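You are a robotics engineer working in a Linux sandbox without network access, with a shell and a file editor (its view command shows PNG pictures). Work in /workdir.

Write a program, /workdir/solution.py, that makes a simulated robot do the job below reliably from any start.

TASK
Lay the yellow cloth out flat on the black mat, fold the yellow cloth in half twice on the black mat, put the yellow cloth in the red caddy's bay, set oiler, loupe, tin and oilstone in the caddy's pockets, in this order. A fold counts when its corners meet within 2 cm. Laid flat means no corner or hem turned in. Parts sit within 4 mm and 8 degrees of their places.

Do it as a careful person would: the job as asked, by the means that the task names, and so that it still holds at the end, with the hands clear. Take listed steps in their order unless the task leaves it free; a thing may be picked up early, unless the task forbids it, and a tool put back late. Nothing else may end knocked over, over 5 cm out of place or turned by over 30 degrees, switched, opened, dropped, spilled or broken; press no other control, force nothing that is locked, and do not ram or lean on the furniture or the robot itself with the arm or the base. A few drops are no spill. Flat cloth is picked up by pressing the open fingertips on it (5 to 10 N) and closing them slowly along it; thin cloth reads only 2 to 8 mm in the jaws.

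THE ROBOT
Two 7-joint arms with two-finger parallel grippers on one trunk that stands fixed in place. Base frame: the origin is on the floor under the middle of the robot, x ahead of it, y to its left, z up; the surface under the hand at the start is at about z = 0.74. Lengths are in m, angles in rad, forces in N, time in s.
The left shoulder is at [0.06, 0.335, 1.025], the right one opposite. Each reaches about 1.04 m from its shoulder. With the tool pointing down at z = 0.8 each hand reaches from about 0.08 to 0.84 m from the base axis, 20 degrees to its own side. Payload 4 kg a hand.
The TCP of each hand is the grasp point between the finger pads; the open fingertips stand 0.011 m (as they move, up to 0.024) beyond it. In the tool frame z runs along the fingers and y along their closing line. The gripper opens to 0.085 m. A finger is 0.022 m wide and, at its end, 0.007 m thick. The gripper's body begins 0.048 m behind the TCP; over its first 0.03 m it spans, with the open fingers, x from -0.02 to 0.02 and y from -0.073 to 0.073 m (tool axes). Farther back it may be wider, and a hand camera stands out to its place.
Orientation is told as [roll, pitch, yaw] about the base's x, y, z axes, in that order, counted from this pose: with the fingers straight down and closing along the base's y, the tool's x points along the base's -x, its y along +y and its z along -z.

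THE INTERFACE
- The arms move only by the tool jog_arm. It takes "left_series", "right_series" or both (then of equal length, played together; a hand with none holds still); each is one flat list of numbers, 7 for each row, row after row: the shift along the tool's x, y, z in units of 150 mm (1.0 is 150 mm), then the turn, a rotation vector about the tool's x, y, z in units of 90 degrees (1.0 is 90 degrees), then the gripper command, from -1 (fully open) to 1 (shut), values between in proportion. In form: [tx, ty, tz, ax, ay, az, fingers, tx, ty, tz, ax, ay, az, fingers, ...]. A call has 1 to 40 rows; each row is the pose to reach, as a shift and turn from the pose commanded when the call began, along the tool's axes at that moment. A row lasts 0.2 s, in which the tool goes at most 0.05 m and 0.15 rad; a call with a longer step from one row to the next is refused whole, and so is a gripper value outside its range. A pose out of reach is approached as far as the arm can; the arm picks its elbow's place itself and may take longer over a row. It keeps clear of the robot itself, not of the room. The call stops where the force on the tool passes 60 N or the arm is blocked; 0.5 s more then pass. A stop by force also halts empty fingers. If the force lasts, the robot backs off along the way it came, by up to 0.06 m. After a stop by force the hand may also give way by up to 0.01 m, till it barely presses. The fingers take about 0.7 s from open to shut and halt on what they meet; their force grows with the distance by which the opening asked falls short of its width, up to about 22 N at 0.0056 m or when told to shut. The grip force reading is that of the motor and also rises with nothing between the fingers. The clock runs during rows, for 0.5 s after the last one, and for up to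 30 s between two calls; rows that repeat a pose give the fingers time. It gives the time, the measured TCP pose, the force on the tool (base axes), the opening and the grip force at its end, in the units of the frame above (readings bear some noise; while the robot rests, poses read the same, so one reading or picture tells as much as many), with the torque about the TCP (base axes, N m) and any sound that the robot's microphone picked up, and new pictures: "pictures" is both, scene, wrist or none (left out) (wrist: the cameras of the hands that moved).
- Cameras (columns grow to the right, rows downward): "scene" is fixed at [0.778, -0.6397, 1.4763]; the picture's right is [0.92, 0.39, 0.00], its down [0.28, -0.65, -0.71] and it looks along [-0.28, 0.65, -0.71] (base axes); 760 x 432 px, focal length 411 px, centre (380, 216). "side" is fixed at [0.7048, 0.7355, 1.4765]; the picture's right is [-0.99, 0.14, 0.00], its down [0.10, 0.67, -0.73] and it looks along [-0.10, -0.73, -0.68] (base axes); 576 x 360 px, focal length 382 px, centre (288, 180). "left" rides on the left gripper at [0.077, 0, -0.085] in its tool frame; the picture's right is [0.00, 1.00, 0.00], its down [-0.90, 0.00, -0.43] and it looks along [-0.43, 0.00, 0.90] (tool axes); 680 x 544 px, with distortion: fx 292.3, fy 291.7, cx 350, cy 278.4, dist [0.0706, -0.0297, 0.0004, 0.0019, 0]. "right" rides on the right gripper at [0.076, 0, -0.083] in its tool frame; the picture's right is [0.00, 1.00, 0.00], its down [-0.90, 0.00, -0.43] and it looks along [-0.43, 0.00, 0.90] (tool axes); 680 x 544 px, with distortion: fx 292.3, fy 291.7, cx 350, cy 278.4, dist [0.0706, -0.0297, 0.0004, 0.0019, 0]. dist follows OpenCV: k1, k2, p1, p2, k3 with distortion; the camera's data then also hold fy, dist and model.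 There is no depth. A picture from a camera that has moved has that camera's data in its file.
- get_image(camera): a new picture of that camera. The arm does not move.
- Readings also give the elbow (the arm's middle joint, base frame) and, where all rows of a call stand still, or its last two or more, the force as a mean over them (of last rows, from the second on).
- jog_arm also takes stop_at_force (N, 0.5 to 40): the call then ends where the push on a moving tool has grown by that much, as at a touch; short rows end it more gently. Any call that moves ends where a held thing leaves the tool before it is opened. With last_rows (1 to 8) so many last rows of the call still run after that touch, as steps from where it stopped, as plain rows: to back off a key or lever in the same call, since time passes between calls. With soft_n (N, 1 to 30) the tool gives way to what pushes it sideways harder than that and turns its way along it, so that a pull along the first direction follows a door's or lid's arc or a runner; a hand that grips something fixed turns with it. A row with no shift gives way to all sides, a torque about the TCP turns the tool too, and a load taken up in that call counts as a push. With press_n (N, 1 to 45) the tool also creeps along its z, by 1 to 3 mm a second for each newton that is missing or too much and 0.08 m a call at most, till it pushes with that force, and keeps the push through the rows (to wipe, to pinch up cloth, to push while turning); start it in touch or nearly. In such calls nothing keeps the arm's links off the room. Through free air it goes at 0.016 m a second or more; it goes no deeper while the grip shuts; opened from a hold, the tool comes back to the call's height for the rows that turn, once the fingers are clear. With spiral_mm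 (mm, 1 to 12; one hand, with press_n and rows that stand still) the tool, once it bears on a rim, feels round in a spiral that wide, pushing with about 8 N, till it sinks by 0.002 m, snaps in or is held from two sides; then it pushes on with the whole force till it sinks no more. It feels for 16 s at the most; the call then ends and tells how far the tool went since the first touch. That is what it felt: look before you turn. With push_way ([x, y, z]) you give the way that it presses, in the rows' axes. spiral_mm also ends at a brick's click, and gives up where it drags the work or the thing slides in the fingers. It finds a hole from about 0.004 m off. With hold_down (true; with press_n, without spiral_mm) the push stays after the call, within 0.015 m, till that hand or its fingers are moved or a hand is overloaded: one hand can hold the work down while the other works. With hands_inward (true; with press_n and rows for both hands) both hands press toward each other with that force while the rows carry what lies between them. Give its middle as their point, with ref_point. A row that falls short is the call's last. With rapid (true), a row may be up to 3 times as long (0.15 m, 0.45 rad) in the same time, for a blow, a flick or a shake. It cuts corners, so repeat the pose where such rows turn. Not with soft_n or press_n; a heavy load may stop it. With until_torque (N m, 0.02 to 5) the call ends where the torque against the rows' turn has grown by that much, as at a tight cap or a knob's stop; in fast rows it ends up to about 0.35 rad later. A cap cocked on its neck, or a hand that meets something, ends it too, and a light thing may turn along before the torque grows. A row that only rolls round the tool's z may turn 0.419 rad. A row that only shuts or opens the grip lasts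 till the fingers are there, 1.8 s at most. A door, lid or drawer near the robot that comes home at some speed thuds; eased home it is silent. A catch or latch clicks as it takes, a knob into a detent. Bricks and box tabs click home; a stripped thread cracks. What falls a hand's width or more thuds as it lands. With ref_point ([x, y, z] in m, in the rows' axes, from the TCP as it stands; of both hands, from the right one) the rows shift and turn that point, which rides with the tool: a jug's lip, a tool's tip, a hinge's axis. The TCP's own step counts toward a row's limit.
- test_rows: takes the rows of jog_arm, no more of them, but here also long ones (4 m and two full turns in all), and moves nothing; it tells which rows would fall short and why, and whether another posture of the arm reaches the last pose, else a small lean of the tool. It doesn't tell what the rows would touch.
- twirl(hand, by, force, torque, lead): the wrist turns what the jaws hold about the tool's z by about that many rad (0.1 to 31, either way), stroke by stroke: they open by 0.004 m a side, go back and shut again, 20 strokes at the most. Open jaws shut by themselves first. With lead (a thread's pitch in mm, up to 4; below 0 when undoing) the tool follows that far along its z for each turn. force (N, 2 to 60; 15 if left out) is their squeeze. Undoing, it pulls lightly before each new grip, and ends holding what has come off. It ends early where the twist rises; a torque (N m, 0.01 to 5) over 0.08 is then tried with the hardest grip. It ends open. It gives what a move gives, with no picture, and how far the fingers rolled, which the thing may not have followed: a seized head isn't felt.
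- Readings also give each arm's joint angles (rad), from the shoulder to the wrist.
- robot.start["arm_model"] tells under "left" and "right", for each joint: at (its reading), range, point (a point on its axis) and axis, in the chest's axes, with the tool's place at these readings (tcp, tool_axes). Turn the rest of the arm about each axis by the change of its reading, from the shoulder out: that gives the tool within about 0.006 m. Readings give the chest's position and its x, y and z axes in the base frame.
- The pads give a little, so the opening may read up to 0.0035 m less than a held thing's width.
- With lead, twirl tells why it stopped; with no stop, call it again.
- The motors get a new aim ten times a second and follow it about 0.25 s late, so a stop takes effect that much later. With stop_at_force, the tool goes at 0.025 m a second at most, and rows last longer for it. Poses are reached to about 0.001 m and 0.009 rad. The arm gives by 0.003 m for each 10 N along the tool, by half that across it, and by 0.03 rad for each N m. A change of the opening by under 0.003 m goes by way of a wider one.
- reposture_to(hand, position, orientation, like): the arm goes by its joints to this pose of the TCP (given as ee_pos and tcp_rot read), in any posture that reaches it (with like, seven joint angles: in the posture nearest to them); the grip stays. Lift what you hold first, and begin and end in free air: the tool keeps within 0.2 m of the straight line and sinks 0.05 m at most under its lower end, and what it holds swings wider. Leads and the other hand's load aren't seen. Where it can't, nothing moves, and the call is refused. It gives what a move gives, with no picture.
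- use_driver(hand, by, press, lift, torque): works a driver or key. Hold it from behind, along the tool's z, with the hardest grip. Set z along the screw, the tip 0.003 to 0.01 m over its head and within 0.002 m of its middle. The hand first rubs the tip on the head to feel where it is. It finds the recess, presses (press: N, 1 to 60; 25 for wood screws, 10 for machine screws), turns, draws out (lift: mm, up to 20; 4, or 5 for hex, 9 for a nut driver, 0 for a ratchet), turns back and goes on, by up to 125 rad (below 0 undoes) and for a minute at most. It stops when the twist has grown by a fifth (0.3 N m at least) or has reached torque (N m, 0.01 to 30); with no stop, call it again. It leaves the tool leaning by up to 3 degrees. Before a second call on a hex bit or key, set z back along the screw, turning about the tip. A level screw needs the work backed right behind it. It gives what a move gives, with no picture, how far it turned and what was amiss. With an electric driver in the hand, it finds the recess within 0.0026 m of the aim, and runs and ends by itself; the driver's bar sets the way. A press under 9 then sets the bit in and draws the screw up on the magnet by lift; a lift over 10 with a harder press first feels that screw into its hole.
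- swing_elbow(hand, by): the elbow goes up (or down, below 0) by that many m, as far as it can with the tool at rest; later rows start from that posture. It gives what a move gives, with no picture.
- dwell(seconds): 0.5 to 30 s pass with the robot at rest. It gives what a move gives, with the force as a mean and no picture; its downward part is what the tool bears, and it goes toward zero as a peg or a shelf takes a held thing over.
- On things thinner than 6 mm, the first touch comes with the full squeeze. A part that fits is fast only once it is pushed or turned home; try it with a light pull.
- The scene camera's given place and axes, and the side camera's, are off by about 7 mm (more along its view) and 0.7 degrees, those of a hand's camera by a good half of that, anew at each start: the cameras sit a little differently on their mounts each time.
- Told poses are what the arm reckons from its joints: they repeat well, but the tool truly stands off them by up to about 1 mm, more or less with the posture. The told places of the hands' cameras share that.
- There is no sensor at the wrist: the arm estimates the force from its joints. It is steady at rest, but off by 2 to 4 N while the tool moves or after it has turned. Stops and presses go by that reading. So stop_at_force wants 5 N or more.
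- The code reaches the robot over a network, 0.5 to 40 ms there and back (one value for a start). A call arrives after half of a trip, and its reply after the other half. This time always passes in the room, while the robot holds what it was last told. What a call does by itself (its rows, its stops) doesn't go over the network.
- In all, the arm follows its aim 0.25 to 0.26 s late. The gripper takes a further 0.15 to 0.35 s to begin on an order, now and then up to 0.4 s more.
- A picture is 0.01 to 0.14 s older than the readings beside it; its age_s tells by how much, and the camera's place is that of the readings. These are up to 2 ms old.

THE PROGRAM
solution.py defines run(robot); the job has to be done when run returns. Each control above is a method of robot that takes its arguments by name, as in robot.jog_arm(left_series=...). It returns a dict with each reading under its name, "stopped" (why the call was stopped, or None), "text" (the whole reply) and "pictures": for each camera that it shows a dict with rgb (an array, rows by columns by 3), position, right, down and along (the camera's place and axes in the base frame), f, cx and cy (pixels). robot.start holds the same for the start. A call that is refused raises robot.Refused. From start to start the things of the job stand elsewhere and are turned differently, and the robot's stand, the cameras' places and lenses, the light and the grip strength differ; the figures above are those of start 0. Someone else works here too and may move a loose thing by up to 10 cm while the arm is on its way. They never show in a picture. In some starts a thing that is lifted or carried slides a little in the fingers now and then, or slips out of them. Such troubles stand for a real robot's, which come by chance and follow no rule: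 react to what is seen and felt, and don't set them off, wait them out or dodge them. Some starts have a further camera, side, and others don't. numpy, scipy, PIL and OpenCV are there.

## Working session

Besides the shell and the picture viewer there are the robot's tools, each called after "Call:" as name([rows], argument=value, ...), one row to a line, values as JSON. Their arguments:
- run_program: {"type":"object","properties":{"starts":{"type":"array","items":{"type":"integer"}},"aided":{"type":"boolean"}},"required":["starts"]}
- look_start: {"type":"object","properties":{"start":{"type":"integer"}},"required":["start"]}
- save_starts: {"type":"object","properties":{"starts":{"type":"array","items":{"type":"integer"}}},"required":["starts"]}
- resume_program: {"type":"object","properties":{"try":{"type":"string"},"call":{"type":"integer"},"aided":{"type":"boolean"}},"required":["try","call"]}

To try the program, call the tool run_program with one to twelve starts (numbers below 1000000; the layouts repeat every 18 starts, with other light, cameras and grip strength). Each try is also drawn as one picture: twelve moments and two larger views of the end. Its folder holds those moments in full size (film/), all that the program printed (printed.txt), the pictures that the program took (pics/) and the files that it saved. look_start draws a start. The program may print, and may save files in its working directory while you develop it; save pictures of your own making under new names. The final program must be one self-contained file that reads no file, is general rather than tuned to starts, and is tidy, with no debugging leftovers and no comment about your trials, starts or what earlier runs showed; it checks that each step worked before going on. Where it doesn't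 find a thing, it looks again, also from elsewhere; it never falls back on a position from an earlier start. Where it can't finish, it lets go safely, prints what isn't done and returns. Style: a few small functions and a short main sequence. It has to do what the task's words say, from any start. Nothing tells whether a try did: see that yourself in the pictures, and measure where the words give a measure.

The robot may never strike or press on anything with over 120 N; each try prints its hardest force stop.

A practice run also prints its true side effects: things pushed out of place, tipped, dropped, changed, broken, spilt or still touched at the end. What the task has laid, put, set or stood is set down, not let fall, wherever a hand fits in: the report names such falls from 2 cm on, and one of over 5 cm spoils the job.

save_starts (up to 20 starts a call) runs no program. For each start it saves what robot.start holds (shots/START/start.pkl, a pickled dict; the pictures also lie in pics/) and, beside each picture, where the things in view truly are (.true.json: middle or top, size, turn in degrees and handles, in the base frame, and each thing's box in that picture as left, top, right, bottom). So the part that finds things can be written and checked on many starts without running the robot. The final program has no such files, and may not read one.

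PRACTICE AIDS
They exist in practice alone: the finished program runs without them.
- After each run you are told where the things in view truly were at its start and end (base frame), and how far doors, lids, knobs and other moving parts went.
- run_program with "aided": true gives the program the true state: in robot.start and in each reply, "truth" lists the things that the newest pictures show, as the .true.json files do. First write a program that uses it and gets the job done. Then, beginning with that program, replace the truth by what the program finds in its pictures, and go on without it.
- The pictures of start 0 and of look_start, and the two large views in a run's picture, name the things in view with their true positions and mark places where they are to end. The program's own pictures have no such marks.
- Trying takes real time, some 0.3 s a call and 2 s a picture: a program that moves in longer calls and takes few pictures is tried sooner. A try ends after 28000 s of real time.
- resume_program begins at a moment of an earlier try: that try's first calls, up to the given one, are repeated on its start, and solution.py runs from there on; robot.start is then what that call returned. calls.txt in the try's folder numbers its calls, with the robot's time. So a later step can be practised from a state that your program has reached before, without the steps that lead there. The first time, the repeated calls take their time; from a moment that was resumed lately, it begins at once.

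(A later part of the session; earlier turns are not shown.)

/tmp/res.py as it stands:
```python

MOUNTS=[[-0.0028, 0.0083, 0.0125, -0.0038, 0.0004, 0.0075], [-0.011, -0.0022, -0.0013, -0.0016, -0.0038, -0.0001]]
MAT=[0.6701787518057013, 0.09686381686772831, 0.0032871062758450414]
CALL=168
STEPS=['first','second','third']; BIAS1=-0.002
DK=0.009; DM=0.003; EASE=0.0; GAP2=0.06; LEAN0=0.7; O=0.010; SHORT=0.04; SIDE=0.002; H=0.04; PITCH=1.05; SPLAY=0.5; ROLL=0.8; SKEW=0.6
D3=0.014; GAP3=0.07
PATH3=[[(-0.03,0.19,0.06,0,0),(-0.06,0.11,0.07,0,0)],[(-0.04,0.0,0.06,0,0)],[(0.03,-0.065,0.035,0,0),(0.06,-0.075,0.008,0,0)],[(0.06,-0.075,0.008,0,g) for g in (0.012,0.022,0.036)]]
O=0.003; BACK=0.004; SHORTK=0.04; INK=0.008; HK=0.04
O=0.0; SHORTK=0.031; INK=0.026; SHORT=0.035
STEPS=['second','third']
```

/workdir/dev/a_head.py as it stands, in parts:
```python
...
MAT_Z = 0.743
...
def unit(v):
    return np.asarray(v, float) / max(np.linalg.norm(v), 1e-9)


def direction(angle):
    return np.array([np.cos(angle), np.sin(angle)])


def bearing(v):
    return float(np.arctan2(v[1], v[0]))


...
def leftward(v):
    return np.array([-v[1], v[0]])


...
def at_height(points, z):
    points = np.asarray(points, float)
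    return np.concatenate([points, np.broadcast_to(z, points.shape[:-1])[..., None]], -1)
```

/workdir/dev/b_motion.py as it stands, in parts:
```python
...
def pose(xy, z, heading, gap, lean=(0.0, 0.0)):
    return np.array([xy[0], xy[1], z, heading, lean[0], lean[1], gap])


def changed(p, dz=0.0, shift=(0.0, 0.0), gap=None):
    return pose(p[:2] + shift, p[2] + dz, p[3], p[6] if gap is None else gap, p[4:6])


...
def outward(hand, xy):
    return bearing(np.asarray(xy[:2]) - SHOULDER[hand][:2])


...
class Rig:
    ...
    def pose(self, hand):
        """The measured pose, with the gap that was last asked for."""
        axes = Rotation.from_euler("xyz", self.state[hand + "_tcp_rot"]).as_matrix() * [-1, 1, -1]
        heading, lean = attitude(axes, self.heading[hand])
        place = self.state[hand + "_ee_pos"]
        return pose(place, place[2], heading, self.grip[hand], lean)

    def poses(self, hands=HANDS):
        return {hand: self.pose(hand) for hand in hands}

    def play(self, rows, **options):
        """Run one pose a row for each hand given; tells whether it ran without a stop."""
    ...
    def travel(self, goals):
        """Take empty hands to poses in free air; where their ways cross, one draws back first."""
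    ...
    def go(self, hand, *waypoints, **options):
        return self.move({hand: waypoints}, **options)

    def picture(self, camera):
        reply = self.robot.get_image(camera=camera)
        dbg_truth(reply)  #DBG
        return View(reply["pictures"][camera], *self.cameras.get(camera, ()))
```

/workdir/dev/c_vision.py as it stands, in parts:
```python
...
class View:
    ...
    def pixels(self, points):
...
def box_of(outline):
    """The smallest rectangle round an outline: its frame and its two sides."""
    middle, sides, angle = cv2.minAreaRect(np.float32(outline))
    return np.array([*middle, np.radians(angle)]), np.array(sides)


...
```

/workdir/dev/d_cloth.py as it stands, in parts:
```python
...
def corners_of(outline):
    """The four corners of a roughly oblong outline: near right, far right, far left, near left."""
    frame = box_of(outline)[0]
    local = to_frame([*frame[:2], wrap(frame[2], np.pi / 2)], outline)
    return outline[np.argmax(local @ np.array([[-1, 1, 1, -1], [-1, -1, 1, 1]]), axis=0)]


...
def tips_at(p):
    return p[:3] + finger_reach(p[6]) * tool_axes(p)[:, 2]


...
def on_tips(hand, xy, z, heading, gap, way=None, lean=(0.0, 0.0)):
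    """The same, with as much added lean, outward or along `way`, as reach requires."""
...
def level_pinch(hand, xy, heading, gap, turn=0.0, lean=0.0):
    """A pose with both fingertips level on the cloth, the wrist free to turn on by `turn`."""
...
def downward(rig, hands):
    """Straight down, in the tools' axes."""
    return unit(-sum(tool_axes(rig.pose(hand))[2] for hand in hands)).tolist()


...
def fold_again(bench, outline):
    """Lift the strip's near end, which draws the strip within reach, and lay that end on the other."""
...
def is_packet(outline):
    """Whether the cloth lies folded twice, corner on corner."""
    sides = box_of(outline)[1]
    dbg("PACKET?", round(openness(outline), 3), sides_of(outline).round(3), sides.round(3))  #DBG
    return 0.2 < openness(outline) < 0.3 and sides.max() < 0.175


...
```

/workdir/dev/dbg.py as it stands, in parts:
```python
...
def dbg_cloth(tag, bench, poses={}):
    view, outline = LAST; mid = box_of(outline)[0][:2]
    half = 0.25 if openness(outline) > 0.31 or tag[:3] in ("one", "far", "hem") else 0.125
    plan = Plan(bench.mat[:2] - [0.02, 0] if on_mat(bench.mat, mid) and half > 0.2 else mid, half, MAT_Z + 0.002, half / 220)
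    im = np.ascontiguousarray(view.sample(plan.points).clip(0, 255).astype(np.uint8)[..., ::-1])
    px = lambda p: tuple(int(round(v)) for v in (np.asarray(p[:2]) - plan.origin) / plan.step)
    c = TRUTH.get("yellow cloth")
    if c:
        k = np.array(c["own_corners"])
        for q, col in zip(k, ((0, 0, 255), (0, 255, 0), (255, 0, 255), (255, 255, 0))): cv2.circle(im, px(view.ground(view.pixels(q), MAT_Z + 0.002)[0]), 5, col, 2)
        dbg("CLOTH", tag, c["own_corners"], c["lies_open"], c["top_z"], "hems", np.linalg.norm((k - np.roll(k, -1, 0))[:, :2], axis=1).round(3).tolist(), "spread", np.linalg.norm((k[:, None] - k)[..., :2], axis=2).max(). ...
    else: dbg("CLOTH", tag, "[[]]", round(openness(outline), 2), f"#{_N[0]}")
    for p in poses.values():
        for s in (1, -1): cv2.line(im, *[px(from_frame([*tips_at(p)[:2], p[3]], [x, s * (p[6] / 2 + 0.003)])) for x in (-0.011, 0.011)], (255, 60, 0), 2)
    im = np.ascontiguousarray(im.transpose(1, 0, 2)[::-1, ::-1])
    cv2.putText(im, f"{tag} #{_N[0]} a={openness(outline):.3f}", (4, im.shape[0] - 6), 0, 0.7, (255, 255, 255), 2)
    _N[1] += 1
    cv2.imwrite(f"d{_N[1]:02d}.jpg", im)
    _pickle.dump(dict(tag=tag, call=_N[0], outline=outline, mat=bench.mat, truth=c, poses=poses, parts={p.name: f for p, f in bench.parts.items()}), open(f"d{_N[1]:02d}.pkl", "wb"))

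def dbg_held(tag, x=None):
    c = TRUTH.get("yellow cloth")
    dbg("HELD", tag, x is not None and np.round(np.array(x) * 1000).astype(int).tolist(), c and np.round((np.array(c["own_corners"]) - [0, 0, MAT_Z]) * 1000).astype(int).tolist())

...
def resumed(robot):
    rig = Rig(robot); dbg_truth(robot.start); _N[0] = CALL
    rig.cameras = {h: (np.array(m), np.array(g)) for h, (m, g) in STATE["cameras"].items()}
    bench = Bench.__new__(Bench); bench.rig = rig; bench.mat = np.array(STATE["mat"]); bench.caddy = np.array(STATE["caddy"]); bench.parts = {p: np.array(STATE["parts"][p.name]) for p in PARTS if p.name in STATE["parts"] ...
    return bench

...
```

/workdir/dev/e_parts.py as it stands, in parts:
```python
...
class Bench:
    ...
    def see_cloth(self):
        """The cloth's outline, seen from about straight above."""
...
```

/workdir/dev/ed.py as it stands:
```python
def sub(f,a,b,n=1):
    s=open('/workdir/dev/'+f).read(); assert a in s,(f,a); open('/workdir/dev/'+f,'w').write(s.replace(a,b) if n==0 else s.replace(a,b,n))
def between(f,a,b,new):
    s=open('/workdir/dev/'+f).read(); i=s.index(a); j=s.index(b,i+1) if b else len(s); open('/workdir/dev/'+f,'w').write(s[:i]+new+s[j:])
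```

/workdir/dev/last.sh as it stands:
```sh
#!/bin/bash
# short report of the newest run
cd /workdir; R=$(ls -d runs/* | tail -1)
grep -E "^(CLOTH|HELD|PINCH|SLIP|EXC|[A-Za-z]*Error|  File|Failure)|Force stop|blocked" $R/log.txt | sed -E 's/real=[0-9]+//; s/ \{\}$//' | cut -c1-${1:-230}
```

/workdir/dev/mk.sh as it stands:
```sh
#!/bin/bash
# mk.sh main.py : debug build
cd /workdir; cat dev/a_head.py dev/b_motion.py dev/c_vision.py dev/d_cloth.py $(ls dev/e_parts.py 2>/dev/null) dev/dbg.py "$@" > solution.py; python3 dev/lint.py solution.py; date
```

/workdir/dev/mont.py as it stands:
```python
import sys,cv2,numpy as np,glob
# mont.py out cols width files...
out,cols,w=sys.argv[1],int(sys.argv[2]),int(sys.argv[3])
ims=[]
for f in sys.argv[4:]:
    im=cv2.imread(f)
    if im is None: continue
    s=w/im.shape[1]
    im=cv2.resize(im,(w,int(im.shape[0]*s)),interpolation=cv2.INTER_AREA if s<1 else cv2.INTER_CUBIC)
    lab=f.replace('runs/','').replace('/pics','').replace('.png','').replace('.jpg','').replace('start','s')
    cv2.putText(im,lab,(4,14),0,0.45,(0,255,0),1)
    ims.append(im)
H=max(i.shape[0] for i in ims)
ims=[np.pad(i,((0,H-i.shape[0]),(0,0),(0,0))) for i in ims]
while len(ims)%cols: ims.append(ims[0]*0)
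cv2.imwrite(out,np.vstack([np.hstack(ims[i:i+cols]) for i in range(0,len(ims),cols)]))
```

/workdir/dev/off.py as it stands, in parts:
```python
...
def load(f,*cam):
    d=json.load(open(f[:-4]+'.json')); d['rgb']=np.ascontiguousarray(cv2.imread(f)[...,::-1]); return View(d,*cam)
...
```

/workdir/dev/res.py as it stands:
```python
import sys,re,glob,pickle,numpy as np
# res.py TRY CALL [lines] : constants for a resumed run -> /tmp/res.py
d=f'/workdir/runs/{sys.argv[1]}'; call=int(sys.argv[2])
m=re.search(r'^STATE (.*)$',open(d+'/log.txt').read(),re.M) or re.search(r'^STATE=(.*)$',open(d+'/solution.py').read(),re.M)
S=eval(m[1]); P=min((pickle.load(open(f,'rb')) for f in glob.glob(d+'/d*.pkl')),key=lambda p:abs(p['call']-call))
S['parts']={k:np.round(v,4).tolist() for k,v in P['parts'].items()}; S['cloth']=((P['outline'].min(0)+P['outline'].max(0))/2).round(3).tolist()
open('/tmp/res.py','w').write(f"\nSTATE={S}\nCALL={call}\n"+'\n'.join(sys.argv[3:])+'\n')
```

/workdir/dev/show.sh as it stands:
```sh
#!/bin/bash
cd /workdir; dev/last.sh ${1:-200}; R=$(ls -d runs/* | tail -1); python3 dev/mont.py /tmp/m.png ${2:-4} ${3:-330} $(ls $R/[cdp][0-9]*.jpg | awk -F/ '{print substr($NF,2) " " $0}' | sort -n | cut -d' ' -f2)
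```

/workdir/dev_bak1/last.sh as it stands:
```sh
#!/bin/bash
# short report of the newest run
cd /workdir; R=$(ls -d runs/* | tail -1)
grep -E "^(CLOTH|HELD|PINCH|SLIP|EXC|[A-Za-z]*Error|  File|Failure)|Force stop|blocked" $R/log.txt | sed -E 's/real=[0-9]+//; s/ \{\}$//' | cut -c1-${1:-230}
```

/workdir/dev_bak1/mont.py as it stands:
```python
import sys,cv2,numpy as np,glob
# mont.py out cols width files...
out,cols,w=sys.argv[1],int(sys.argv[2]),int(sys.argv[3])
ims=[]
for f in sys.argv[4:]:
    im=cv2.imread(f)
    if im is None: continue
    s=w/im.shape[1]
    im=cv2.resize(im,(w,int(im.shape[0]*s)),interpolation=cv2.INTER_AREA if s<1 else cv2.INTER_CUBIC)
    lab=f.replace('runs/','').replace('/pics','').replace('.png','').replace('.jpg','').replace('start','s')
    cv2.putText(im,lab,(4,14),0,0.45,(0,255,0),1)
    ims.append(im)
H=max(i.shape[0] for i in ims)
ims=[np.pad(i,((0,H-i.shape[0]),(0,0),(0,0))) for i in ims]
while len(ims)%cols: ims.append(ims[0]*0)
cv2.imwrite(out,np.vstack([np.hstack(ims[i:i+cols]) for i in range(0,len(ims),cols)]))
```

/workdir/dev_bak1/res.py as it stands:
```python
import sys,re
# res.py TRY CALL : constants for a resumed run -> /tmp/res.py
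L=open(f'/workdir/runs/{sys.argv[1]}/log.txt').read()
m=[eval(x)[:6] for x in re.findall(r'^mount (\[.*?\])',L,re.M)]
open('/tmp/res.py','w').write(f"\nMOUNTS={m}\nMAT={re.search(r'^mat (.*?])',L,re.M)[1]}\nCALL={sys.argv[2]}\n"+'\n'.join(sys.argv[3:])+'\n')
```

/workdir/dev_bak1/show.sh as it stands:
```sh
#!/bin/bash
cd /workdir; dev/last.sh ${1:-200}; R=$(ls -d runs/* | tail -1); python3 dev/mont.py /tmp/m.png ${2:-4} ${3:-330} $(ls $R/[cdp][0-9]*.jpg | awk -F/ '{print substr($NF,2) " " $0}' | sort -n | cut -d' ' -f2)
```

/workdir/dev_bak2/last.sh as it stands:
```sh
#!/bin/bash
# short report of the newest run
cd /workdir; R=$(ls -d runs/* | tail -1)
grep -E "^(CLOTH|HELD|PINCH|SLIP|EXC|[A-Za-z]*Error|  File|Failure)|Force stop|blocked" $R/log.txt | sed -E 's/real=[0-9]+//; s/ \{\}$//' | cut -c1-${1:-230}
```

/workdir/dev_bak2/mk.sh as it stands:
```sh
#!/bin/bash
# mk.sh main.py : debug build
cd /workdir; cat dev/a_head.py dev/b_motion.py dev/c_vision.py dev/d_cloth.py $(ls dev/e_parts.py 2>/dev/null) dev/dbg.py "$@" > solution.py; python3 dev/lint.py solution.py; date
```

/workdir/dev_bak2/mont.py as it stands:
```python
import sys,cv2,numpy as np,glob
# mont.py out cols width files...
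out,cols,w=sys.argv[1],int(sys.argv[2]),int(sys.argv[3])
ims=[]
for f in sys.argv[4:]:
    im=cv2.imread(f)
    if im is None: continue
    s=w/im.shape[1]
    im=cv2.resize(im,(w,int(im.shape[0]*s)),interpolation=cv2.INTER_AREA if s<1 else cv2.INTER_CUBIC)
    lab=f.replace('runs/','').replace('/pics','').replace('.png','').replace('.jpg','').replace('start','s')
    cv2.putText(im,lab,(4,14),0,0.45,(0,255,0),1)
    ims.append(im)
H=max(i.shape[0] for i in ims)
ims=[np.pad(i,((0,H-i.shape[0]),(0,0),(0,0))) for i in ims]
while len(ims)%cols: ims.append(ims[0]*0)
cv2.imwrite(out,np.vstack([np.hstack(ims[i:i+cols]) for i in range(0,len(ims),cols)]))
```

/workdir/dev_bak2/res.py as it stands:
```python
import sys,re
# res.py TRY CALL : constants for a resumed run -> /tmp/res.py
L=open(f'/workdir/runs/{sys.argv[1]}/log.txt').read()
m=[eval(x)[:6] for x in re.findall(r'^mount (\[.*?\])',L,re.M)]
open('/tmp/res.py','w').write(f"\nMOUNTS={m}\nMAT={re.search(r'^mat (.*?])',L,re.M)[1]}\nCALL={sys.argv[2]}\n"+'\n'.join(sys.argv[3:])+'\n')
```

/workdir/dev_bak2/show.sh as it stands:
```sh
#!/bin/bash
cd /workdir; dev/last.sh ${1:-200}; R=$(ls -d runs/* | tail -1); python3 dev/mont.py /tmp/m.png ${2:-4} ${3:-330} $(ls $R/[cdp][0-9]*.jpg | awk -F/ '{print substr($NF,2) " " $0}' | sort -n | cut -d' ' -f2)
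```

View /tmp/m.png

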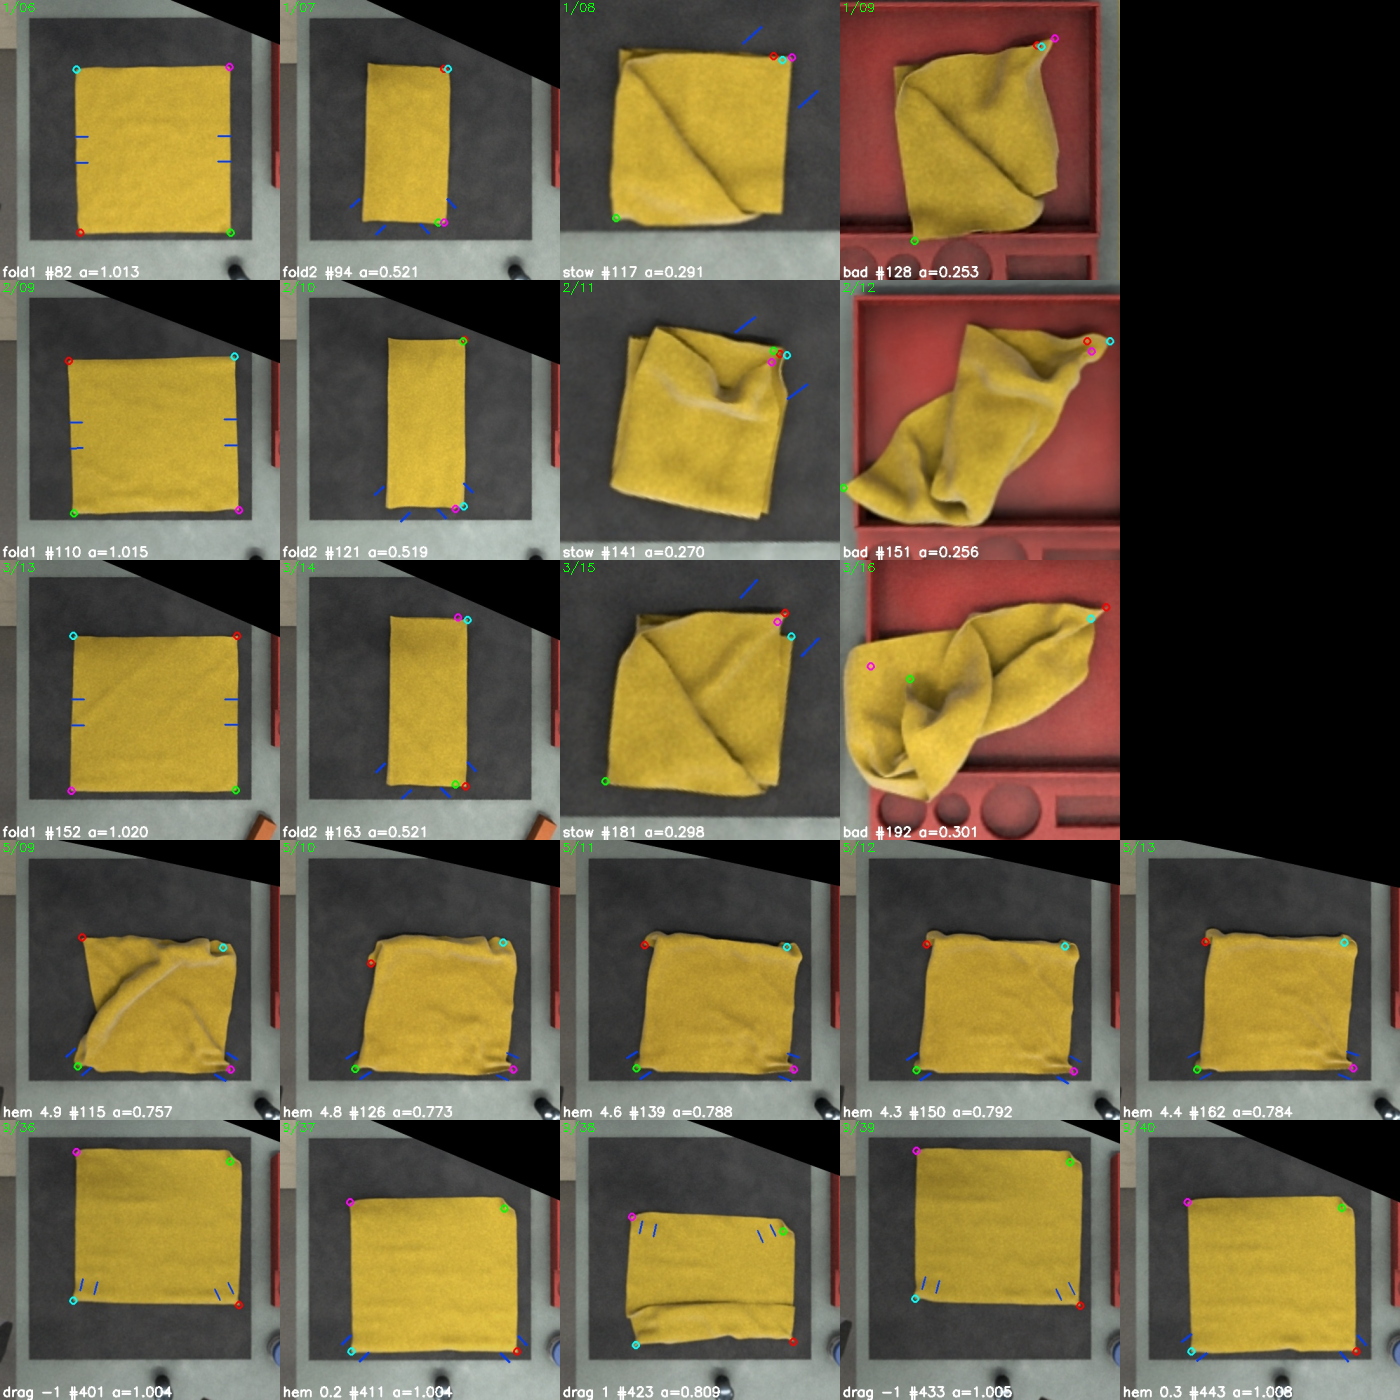

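```bash
cd /workdir; cat > /tmp/t.py <<'E'
exec(open('/workdir/dev/off.py').read())
for s in (15,4,9,0,3):
    print('s',s)
    out=[]
    for f in sorted(glob.glob(f'runs/049_start{s}/d*.pkl')):
        d=pickle.load(open(f,'rb')); k=np.array(d['truth']['own_corners'])
        held=[int(np.argmin(np.linalg.norm(k[:,:2]-tips_at(p)[:2],axis=1))) if np.linalg.norm(k[:,:2]-tips_at(p)[:2],axis=1).min()<0.05 else -1 for p in d['poses'].values()]
        out.append(f"#{d['call']} {','.join(map(str,np.round((k[:,2]-MAT_Z)*1000).astype(int)))} {d['tag'][:4].strip()}{held}".replace(', ',','))
    print(' | '.join(out[{9:8,0:18}.get(s,0):][:13]))
rows=[]
for s,ns in ((15,(4,5,6,7,9,12)),(4,(4,5,6,7,9,12)),(0,(21,22,23,24,25,28))):
    r=[]
    for n in ns:
        im=cv2.imread(f'runs/049_start{s}/d{n:02d}.jpg'); r.append(cv2.resize(im[30:410,50:430],(260,260),interpolation=cv2.INTER_AREA))
    rows.append(np.hstack(r))
cv2.imwrite('/tmp/m.png',np.vstack(rows))
E
python3 /tmp/t.py; grep -A3 -E "^  #(95|96) " runs/049_start6/log.txt | sed -E 's/real=[0-9]+//' | cut -c1-420 | head -6
```

```text
s 15
#27 -2,-2,34,-1 one[-1] | #41 1,1,1,17 far[0,2] | #52 1,1,1,2 hem[0,1] | #63 2,1,1,18 drag[3,2] | #73 1,1,1,19 drag[0,1] | #81 1,1,1,20 hem[0,1] | #92 1,1,1,20 drag[3,2] | #102 1,1,1,20 drag[0,1] | #110 2,1,1,20 hem[0,1] | #119 8,3,1,20 drag[3,2] | #127 1,3,1,20 drag[0,1] | #135 2,3,1,20 hem[0,1] | #147 1,1,1,20 drag[3,2]
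s 4
#27 3,-2,4,6 one[0] | #41 17,1,6,1 far[0,2] | #52 19,1,18,1 hem[0,3] | #63 17,1,7,1 drag[1,2] | #73 1,1,1,1 drag[0,3] | #83 1,1,18,1 hem[1,2] | #92 1,1,16,1 drag[1,2] | #100 1,2,16,1 drag[0,3] | #108 1,2,16,1 hem[1,2] | #117 1,1,16,1 drag[1,2] | #127 1,3,16,1 drag[0,3] | #137 1,3,15,1 fold[-1,-1]
s 9
#118 14,4,1,1 far[1,0] | #131 11,10,9,12 far[2,0] | #142 26,11,9,18 hem[3,0] | #154 28,2,20,1 hem[2,1] | #165 10,4,18,7 drag[3,0] | #173 6,14,16,4 drag[2,1] | #183 6,14,14,4 drag[3,0] | #193 6,14,13,4 hem[3,0] | #204 1,15,18,13 drag[2,1] | #214 9,16,16,4 drag[3,0] | #224 8,16,15,5 hem[3,0] | #235 9,16,18,1 drag[2,1] | #245 8,16,16,2 drag[3,0]
s 0
#239 3,1,18,12 far[2,0] | #250 7,5,6,10 hem[1,0] | #261 2,1,5,10 hem[2,1] | #273 9,1,12,5 drag[3,0] | #283 6,1,6,6 drag[2,1] | #293 1,1,6,5 drag[3,0] | #303 1,1,5,4 hem[2,1] | #311 1,2,7,4 drag[2,1] | #321 1,1,6,4 drag[3,0] | #331 1,1,6,5 hem[2,1] | #342 1,4,2,5 drag[3,0] | #350 1,3,3,5 drag[2,1] | #360 1,1,3,5 drag[3,0]
s 3
#27 -2,-2,18,-2 one[2] | #41 9,9,30,20 far[2,0] | #54 16,4,24,4 hem[3,0] | #62 12,2,24,4 hem[3,0] | #73 6,8,1,1 hem[3,0] | #84 4,10,1,1 drag[2,1] | #92 3,4,1,3 drag[3,0] | #102 8,1,1,1 drag[2,1] | #112 8,1,1,1 hem[3,0] | #124 5,1,1,6 drag[2,1] | #132 6,1,1,5 drag[3,0] | #142 5,1,1,5 drag[2,1] | #152 5,1,1,5 fold[-1,-1]
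  #95 t=236.4  {'press_n': 9, 'push_way': [-0.13954318302823293, -0.0010105925770490113, 0.9902154708814603]} | l [0.691, 0.344, 0.768, 1.564, 0.003, 0.004] gap=0.0035 F=[-0.1, -0.6, 9.0] | r [0.687, 0.094, 0.77, 1.56, 0.006, 0.281] gap=0.0028 F=[-0.8, -0.5, 8.8]
  #96 t=238.1   | l [0.689, 0.344, 0.782, 1.564, 0.0, 0.004] gap=0.0024 F=[1.5, 0.6, -2.2] MISS 0.008 q=[0.047, 1.011, 0.159, 1.086, -0.152, 1.056, -1.452] | r [0.686, 0.093, 0.784, 1.559, 0.001, 0.276] gap=0.0028 F=[-0.4, -1.0, -0.6] MISS 0.009 q=[0.422, 1.307, -0.361, 0.476, 0.113, 1.237, 1.031]
  #97 t=244.8   | l [0.827, 0.055, 0.92, 0.004, 0.466, 0.034] gap=0.0024 F=[-0.2, -1.9, -2.2] | r [0.594, 0.048, 0.919, 0.003, 0.028, 0.32] gap=0.0028 F=[-1.4, -0.7, 0.3]
  #98 t=248.1   | l [0.832, 0.254, 0.785, 0.003, 0.26, 0.259] gap=0.0024 F=[1.3, -1.2, 1.3] | r [0.592, 0.249, 0.783, 0.001, 0.041, 0.487] gap=0.0028 F=[-0.8, -0.9, -0.8]
  #99 t=249.4   | l [0.831, 0.255, 0.786, 0.003, 0.252, 0.255] gap=0.0385 F=[1.6, -0.8, 0.5] | r [0.592, 0.249, 0.783, 0.001, 0.041, 0.489] gap=0.0374 F=[-0.6, -0.2, 0.3]
```

View /tmp/m.png

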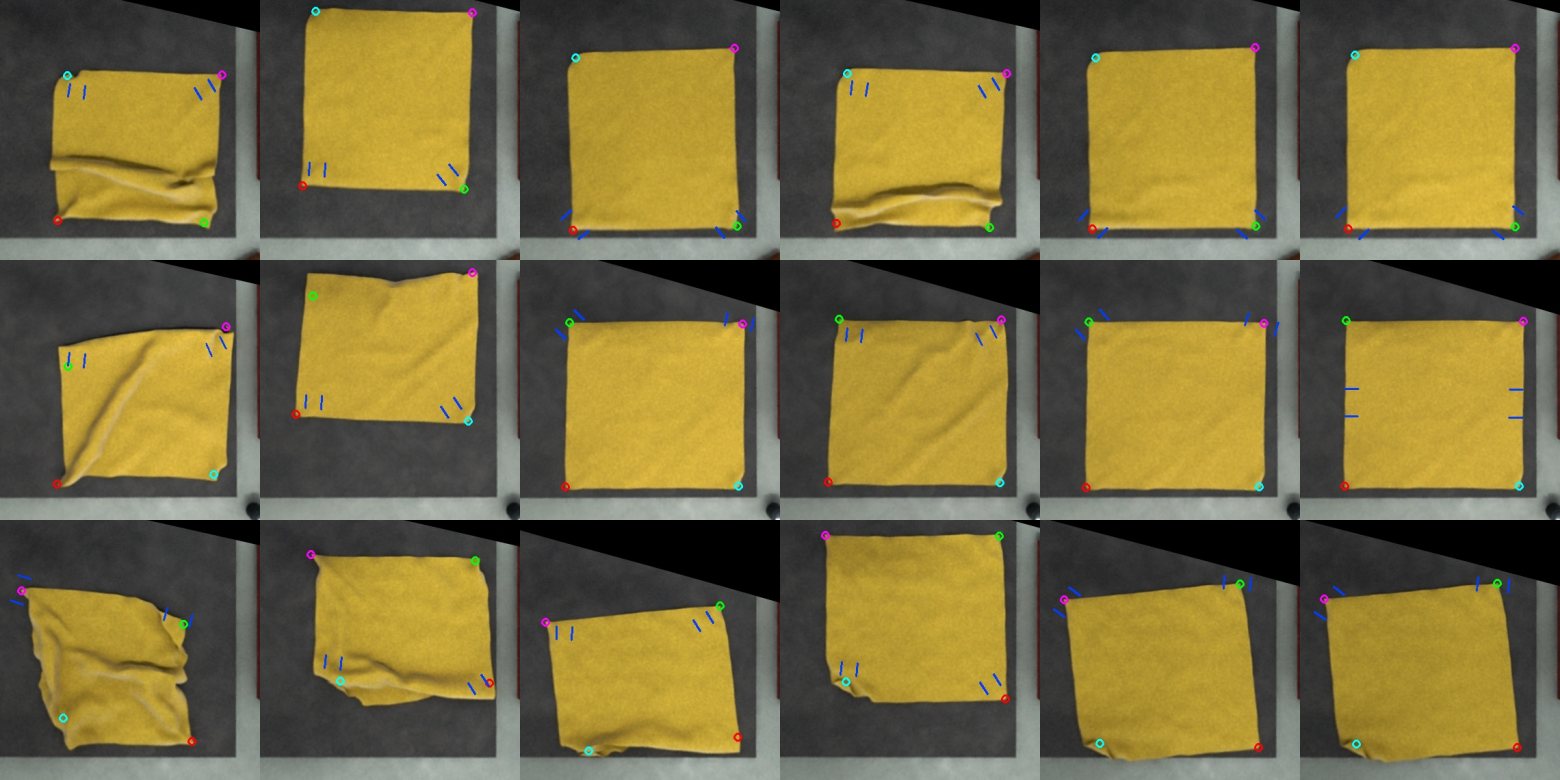

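```bash
cd /workdir; cat > dev/e24.py <<'E'

def note(rig, tag):
    rig.picture("scene"); dbg_held(tag)

def closeup(rig, hand, xy, heading):
    rig.go(hand, on_tips(hand, xy - 0.045 * direction(heading), MAT_Z + 0.035, heading, 0.0), speed=0.1)
    v = rig.picture(hand); u = v.pixels(at_height(xy, MAT_Z)).astype(int); _N[1] += 1
    cv2.imwrite(f"c{_N[1]:02d}.jpg", v.rgb[max(u[1] - 120, 0):u[1] + 120, u[0] - 120:u[0] + 120, ::-1], [1, 95])

@guarded
def run(robot):
    bench = resumed(robot); rig = bench.rig
    o = bench.see_cloth(); fr, sides = box_of(o); c = corners_of(cv2.boxPoints((tuple(fr[:2]), tuple(sides), np.degrees(fr[2]))))[2].astype(float)
    inw = unit(fr[:2] - c); h = "left"; hd = bearing(-inw)
    P = lambda d, z, g=0.0: on_tips(h, c + d * inw, MAT_Z + z, hd, g)
    rig.travel({h: P(0.06, 0.1)}); closeup(rig, h, c + 0.015 * inw, hd); dbg_held("before")
    rig.go(h, P(0.06, 0.02), P(0.06, 0.004), P(-0.01, 0.004), P(-0.01, 0.04), speed=0.04); closeup(rig, h, c + 0.015 * inw, hd); dbg_held("swept")
    for d, n, force in ((0.018, 10, 10), (0.018, 40, 10), (0.018, 20, 30)):
        rig.go(h, P(0.06, 0.02), P(0.06, 0.004), P(d, 0.004), speed=0.04)
        rig.play({h: [rig.pose(h)] * n}, press_n=force, push_way=downward(rig, [h])); note(rig, "pressed")
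        rig.go(h, P(d, 0.04), speed=0.04); closeup(rig, h, c + 0.015 * inw, hd); dbg_held(f"after {n} {force}")
E
python3 dev/res.py 049_start15 81; dev/mk.sh /tmp/res.py dev/e24.py
```

```text
unused: ['put_cloth_away', 'set_part', 'dbg_bench']
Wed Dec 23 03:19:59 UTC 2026
```

Call:
resume_program(try="049_start15", call=81, aided=true)

```text
start 15: the program ran to its end; ended at 227 s after 26 calls; force stops 0; side effects: none; picture: runs/050_start15/film.png
truly, at the start (base frame, m): yellow cloth middle [0.35, -0.057, 0.756], its own corners [[0.268, -0.088, 0.741], [0.335, -0.007, 0.741], [0.388, -0.027, 0.777], [0.31, -0.157, 0.742]], 25% lying open; black mat top [0.67, 0.195, 0.743], turned -90.0 degrees; red caddy's bay top [0.732, -0.16, 0.744], turned -90.0 degrees; black loupe middle [0.272, -0.116, 0.76], turned 148.0 degrees; small oiler middle [0.511, -0.274, 0.799], turned -48.0 degrees; marking blue tin middle [0.49, -0.125, 0.756], turned -164.0 degrees; orange oilstone middle [0.419, -0.019, 0.752], turned -60.0 degrees; red caddy middle [0.7, -0.16, 0.755], turned -90.0 degrees; blue lead middle [0.562, -0.425, 0.746]; blue plug middle [0.682, -0.383, 0.751], turned -90.0 degrees; blue plug middle [0.682, -0.467, 0.751], turned -90.0 degrees
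truly, at the end (base frame, m): yellow cloth middle [0.663, 0.197, 0.744], its own corners [[0.513, 0.331, 0.744], [0.52, 0.059, 0.744], [0.814, 0.06, 0.744], [0.803, 0.33, 0.76]], 100% lying open; black mat top [0.67, 0.195, 0.743], turned -90.0 degrees; red caddy's bay top [0.732, -0.16, 0.744], turned -90.0 degrees; black loupe middle [0.271, -0.116, 0.76], turned 148.0 degrees; small oiler middle [0.511, -0.274, 0.799], turned -48.0 degrees; marking blue tin middle [0.49, -0.125, 0.756], turned -164.0 degrees; orange oilstone middle [0.419, -0.019, 0.752], turned -60.0 degrees; red caddy middle [0.7, -0.16, 0.755], turned -90.0 degrees; blue lead middle [0.562, -0.425, 0.746]; blue plug middle [0.682, -0.383, 0.751], turned -90.0 degrees; blue plug middle [0.682, -0.467, 0.751], turned -90.0 degrees
truly, parts that move: door lever turns from 0 (shut) to 40 (open) degrees: -0 at the start, -0 to -0 on the way, -0 at the end
[ WARN:0@354.517] global loadsave.cpp:1063 imwrite_ Unsupported depth image for selected encoder is fallbacked to CV_8U.
```

```bash
cd /workdir; dev/show.sh 200 5 260
```

```text
HELD before False [[484, 302, 1], [491, 29, 1], [787, 33, 1], [768, 292, 20]]
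HELD swept False [[513, 331, 1], [520, 59, 1], [815, 60, 1], [805, 330, 17]]
HELD pressed False [[513, 331, 1], [520, 59, 1], [814, 60, 1], [805, 329, 18]]
HELD after 10 10 False [[513, 331, 1], [520, 59, 1], [815, 60, 1], [804, 330, 17]]
HELD pressed False [[513, 331, 1], [520, 59, 1], [814, 60, 1], [805, 329, 18]]
HELD after 40 10 False [[513, 331, 1], [520, 59, 1], [814, 60, 1], [804, 330, 17]]
HELD pressed False [[513, 331, 1], [520, 59, 1], [814, 60, 1], [806, 329, 18]]
HELD after 20 30 False [[513, 331, 1], [520, 59, 1], [814, 60, 1], [803, 330, 17]]
```

View /tmp/m.png

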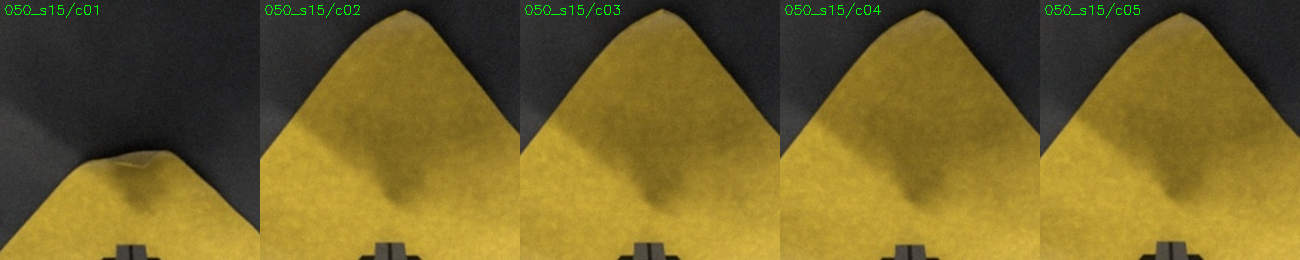

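```bash
cd /workdir; python3 - <<'E'
exec(open('dev/ed.py').read())
sub('e24.py','''    rig.travel({h: P(0.06, 0.1)});''','''    pin = on_tips("right", fr[:2] + 0.06 * inw, MAT_Z, outward("right", fr), 0.02)
    rig.travel({h: P(0.06, 0.1), "right": changed(pin, 0.1)}); rig.go("right", changed(pin, 0.01)); rig.go("right", changed(pin, -0.001), speed=0.02);''')
E
dev/mk.sh /tmp/res.py dev/e24.py
```

```text
unused: ['put_cloth_away', 'set_part', 'dbg_bench']
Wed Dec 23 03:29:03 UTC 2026
```

Call:
resume_program(try="049_start15", call=81, aided=true)

```text
start 15: the program ran to its end; ended at 227 s after 28 calls; force stops 0; side effects: wiper is still touched; picture: runs/051_start15/film.png
truly, at the start (base frame, m): yellow cloth middle [0.35, -0.057, 0.756], its own corners [[0.268, -0.088, 0.741], [0.335, -0.007, 0.741], [0.388, -0.027, 0.777], [0.31, -0.157, 0.742]], 25% lying open; black mat top [0.67, 0.195, 0.743], turned -90.0 degrees; red caddy's bay top [0.732, -0.16, 0.744], turned -90.0 degrees; black loupe middle [0.272, -0.116, 0.76], turned 148.0 degrees; small oiler middle [0.511, -0.274, 0.799], turned -48.0 degrees; marking blue tin middle [0.49, -0.125, 0.756], turned -164.0 degrees; orange oilstone middle [0.419, -0.019, 0.752], turned -60.0 degrees; red caddy middle [0.7, -0.16, 0.755], turned -90.0 degrees; blue lead middle [0.562, -0.425, 0.746]; blue plug middle [0.682, -0.383, 0.751], turned -90.0 degrees; blue plug middle [0.682, -0.467, 0.751], turned -90.0 degrees
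truly, at the end (base frame, m): yellow cloth middle [0.644, 0.181, 0.745], its own corners [[0.519, 0.314, 0.744], [0.504, 0.042, 0.744], [0.795, 0.068, 0.744], [0.765, 0.327, 0.758]], 88% lying open; black mat top [0.67, 0.195, 0.743], turned -90.0 degrees; red caddy's bay top [0.732, -0.16, 0.744], turned -90.0 degrees; black loupe middle [0.271, -0.116, 0.76], turned 148.0 degrees; small oiler middle [0.511, -0.274, 0.799], turned -48.0 degrees; marking blue tin middle [0.49, -0.125, 0.756], turned -164.0 degrees; orange oilstone middle [0.419, -0.019, 0.752], turned -60.0 degrees; red caddy middle [0.7, -0.16, 0.755], turned -90.0 degrees
truly, parts that move: door lever turns from 0 (shut) to 40 (open) degrees: -0 at the start, -0 to -0 on the way, -0 at the end
[ WARN:0@14.433] global loadsave.cpp:1063 imwrite_ Unsupported depth image for selected encoder is fallbacked to CV_8U.
```

```bash
cd /workdir; dev/show.sh 200 5 260
```

```text
HELD before False [[484, 302, 1], [491, 29, 1], [787, 33, 1], [768, 292, 20]]
HELD swept False [[519, 315, 1], [504, 42, 1], [794, 68, 1], [767, 326, 7]]
HELD pressed False [[519, 315, 1], [504, 42, 1], [794, 68, 1], [770, 328, 11]]
HELD after 10 10 False [[519, 315, 1], [504, 42, 1], [794, 68, 1], [765, 327, 15]]
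HELD pressed False [[519, 315, 1], [504, 42, 1], [794, 68, 1], [770, 328, 11]]
HELD after 40 10 False [[519, 315, 1], [504, 42, 1], [794, 68, 1], [765, 328, 15]]
HELD pressed False [[519, 314, 1], [504, 42, 1], [794, 68, 1], [771, 328, 11]]
HELD after 20 30 False [[519, 314, 1], [504, 42, 1], [795, 68, 1], [765, 327, 15]]
```

```bash
cd /workdir; grep -E "^  #" runs/051_start15/log.txt | sed -E 's/real=[0-9]+//' | cut -c1-200 | head -8; python3 dev/mont.py /tmp/m.png 3 440 $(ls runs/051_start15/pics/*left.png | sed -n '2,4p')
```

```text
  #82 t=180.9   | l [0.603, 0.177, 1.118, -0.281, 0.034, -0.008] gap=0.0851 F=[-0.5, 0.1, 0.5] | r [0.45, -0.192, 1.0, 0.348, -0.009, -0.005] gap=0.0851 F=[-0.8, 0.2, 0.3]
  #84 t=184.4   | l [0.738, 0.271, 0.867, 0.772, -0.004, 0.0] gap=0.0 F=[0.0, 1.1, 0.8] | r [0.59, 0.127, 0.869, 0.725, 0.002, -0.002] gap=0.0196 F=[-1.5, 0.3, 1.4]
  #85 t=185.6   | r [0.59, 0.126, 0.778, 0.725, 0.0, 0.003] gap=0.0196 F=[-1.2, -1.0, 0.9]
  #86 t=186.8   | r [0.59, 0.128, 0.768, 0.716, 0.0, 0.003] gap=0.02 F=[-1.4, -0.6, 4.2]
  #87 t=188.2   | l [0.738, 0.272, 0.804, 0.772, -0.001, -0.001] gap=0.0 F=[0.0, 1.2, 0.1]
  #89 t=192.8   | l [0.786, 0.32, 0.807, 0.776, 0.058, -0.003] gap=0.0 F=[-1.8, -0.6, -1.0]
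  #90 t=194.1   | l [0.739, 0.274, 0.804, 0.772, 0.011, 0.006] gap=0.0 F=[0.1, 1.2, -0.3]
  #92 t=197.0   | l [0.768, 0.3, 0.771, 0.77, -0.003, -0.003] gap=0.0 F=[-0.6, 0.2, -0.6]
```

View /tmp/m.png

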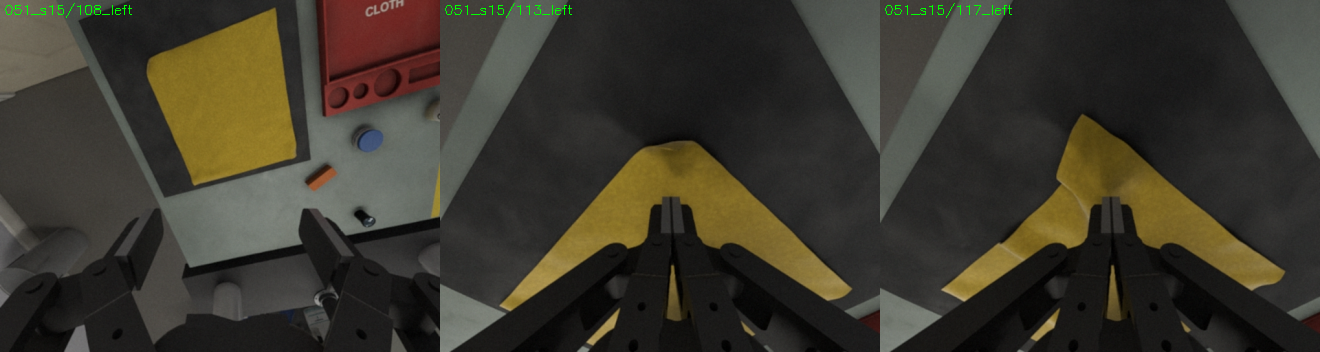

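```bash
cd /workdir; cat > dev/e25.py <<'E'

def note(rig, tag):
    rig.picture("scene"); dbg_held(tag, [tips_at(p) - [0, 0, MAT_Z] for p in rig.poses().values()])

def end_pinches(corners):
    along = bearing(corners[1:3].mean(0) - corners[[0, 3]].mean(0))
    grips = ("left", corners[3], along - np.pi / 4, DM, 0.06), ("right", corners[0] + KSHIFT * leftward(direction(along)), along + KANG, DK, KGAP)
    return {hand: level_pinch(hand, corner + depth * direction(inward), inward, gap, lean=0.7) for hand, corner, inward, depth, gap in grips}

def snap(rig, hand, xyz, r=110):
    v = rig.picture(hand); u = np.clip(v.pixels(np.array(xyz)).astype(int), r, [680 - r, 544 - r]); _N[1] += 1
    cv2.imwrite(f"c{_N[1]:02d}.jpg", v.rgb[u[1] - r:u[1] + r, u[0] - r:u[0] + r, ::-1].clip(0, 255).astype(np.uint8), [1, 95])

_far = far_corners
def far_corners(rig, way):
    snap(rig, "left", tips_at(rig.pose("right")), 150)
    return _far(rig, way)
_rise = rise
def rise(rig, hands, *a, **k):
    if k.get("gap") == 0: snap(rig, "left", tips_at(rig.pose("right"))); dbg_held("shut", [tips_at(rig.pose("right")) - [0, 0, MAT_Z]])
    return _rise(rig, hands, *a, **k)

@guarded
def run(robot):
    bench = resumed(robot); rig = bench.rig
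    fold_again(bench, bench.see_cloth()); is_packet(bench.see_cloth()); dbg_cloth("end", bench)
E
python3 dev/res.py 049_start1 94 "DM=0.003; KSHIFT=0.006; KANG=0.785; DK=0.012; KGAP=0.07"; dev/mk.sh /tmp/res.py dev/e25.py
```

```text
unused: ['put_cloth_away', 'set_part', 'dbg_bench', 'note']
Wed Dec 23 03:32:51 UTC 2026
```

Call:
resume_program(try="049_start1", call=94, aided=true)

```text
start 1: the program ran to its end; ended at 260 s after 28 calls; force stops 0; side effects: none; picture: runs/052_start1/film.png
truly, at the start (base frame, m): yellow cloth middle [0.387, -0.197, 0.756], its own corners [[0.313, -0.264, 0.741], [0.369, -0.156, 0.741], [0.421, -0.118, 0.762], [0.328, -0.276, 0.744]], 25% lying open; black mat top [0.67, 0.095, 0.743], turned -90.0 degrees; red caddy's bay top [0.732, -0.26, 0.744], turned -90.0 degrees; black loupe middle [0.413, -0.075, 0.76], turned -11.0 degrees; small oiler middle [0.525, -0.432, 0.799], turned 89.0 degrees; marking blue tin middle [0.468, -0.208, 0.756], turned -169.0 degrees; orange oilstone middle [0.483, -0.337, 0.752], turned 46.0 degrees; red caddy middle [0.7, -0.26, 0.755], turned -90.0 degrees; blue plug middle [0.682, -0.483, 0.751], turned -90.0 degrees; blue lead middle [0.562, -0.525, 0.746]; blue plug middle [0.682, -0.567, 0.751], turned -90.0 degrees; yellow plug middle [0.682, -0.633, 0.751], turned -90.0 degrees; yellow lead middle [0.562, -0.675, 0.746]
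truly, at the end (base frame, m): yellow cloth middle [0.555, 0.111, 0.749], its own corners [[0.608, 0.049, 0.744], [0.585, 0.023, 0.751], [0.626, 0.021, 0.744], [0.6, 0.038, 0.744]], 29% lying open; black mat top [0.67, 0.095, 0.743], turned -90.0 degrees; red caddy's bay top [0.732, -0.26, 0.744], turned -90.0 degrees; black loupe middle [0.413, -0.075, 0.76], turned -11.0 degrees; small oiler middle [0.525, -0.432, 0.799], turned 89.0 degrees; marking blue tin middle [0.468, -0.208, 0.756], turned -169.0 degrees; orange oilstone middle [0.483, -0.337, 0.752], turned 46.0 degrees; red caddy middle [0.7, -0.26, 0.755], turned -90.0 degrees; blue lead middle [0.562, -0.525, 0.746]; blue plug middle [0.682, -0.483, 0.751], turned -90.0 degrees
truly, parts that move: door lever turns from 0 (shut) to 40 (open) degrees: -0 at the start, -0 to -0 on the way, -0 at the end
```

```bash
cd /workdir; dev/show.sh 200 4 330
```

```text
CLOTH fold2 [[0.778, 0.053, 0.745], [0.503, 0.064, 0.746], [0.502, 0.053, 0.744], [0.777, 0.046, 0.745]] 0.51 0.76 hems [0.275, 0.011, 0.275, 0.007] spread 0.276 #96
HELD shut [[518, 75, 7]] [[775, 55, 2], [506, 64, 1], [503, 60, 1], [768, 44, 1]]
HELD far [[632, 177], [600, 41]] [[608, 49, 2], [429, 63, 157], [426, 59, 157], [600, 38, 1]]
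CLOTH end [[0.608, 0.049, 0.744], [0.585, 0.023, 0.751], [0.626, 0.021, 0.744], [0.6, 0.038, 0.744]] 0.29 0.773 hems [0.035, 0.041, 0.031, 0.014] spread 0.041 #122
```

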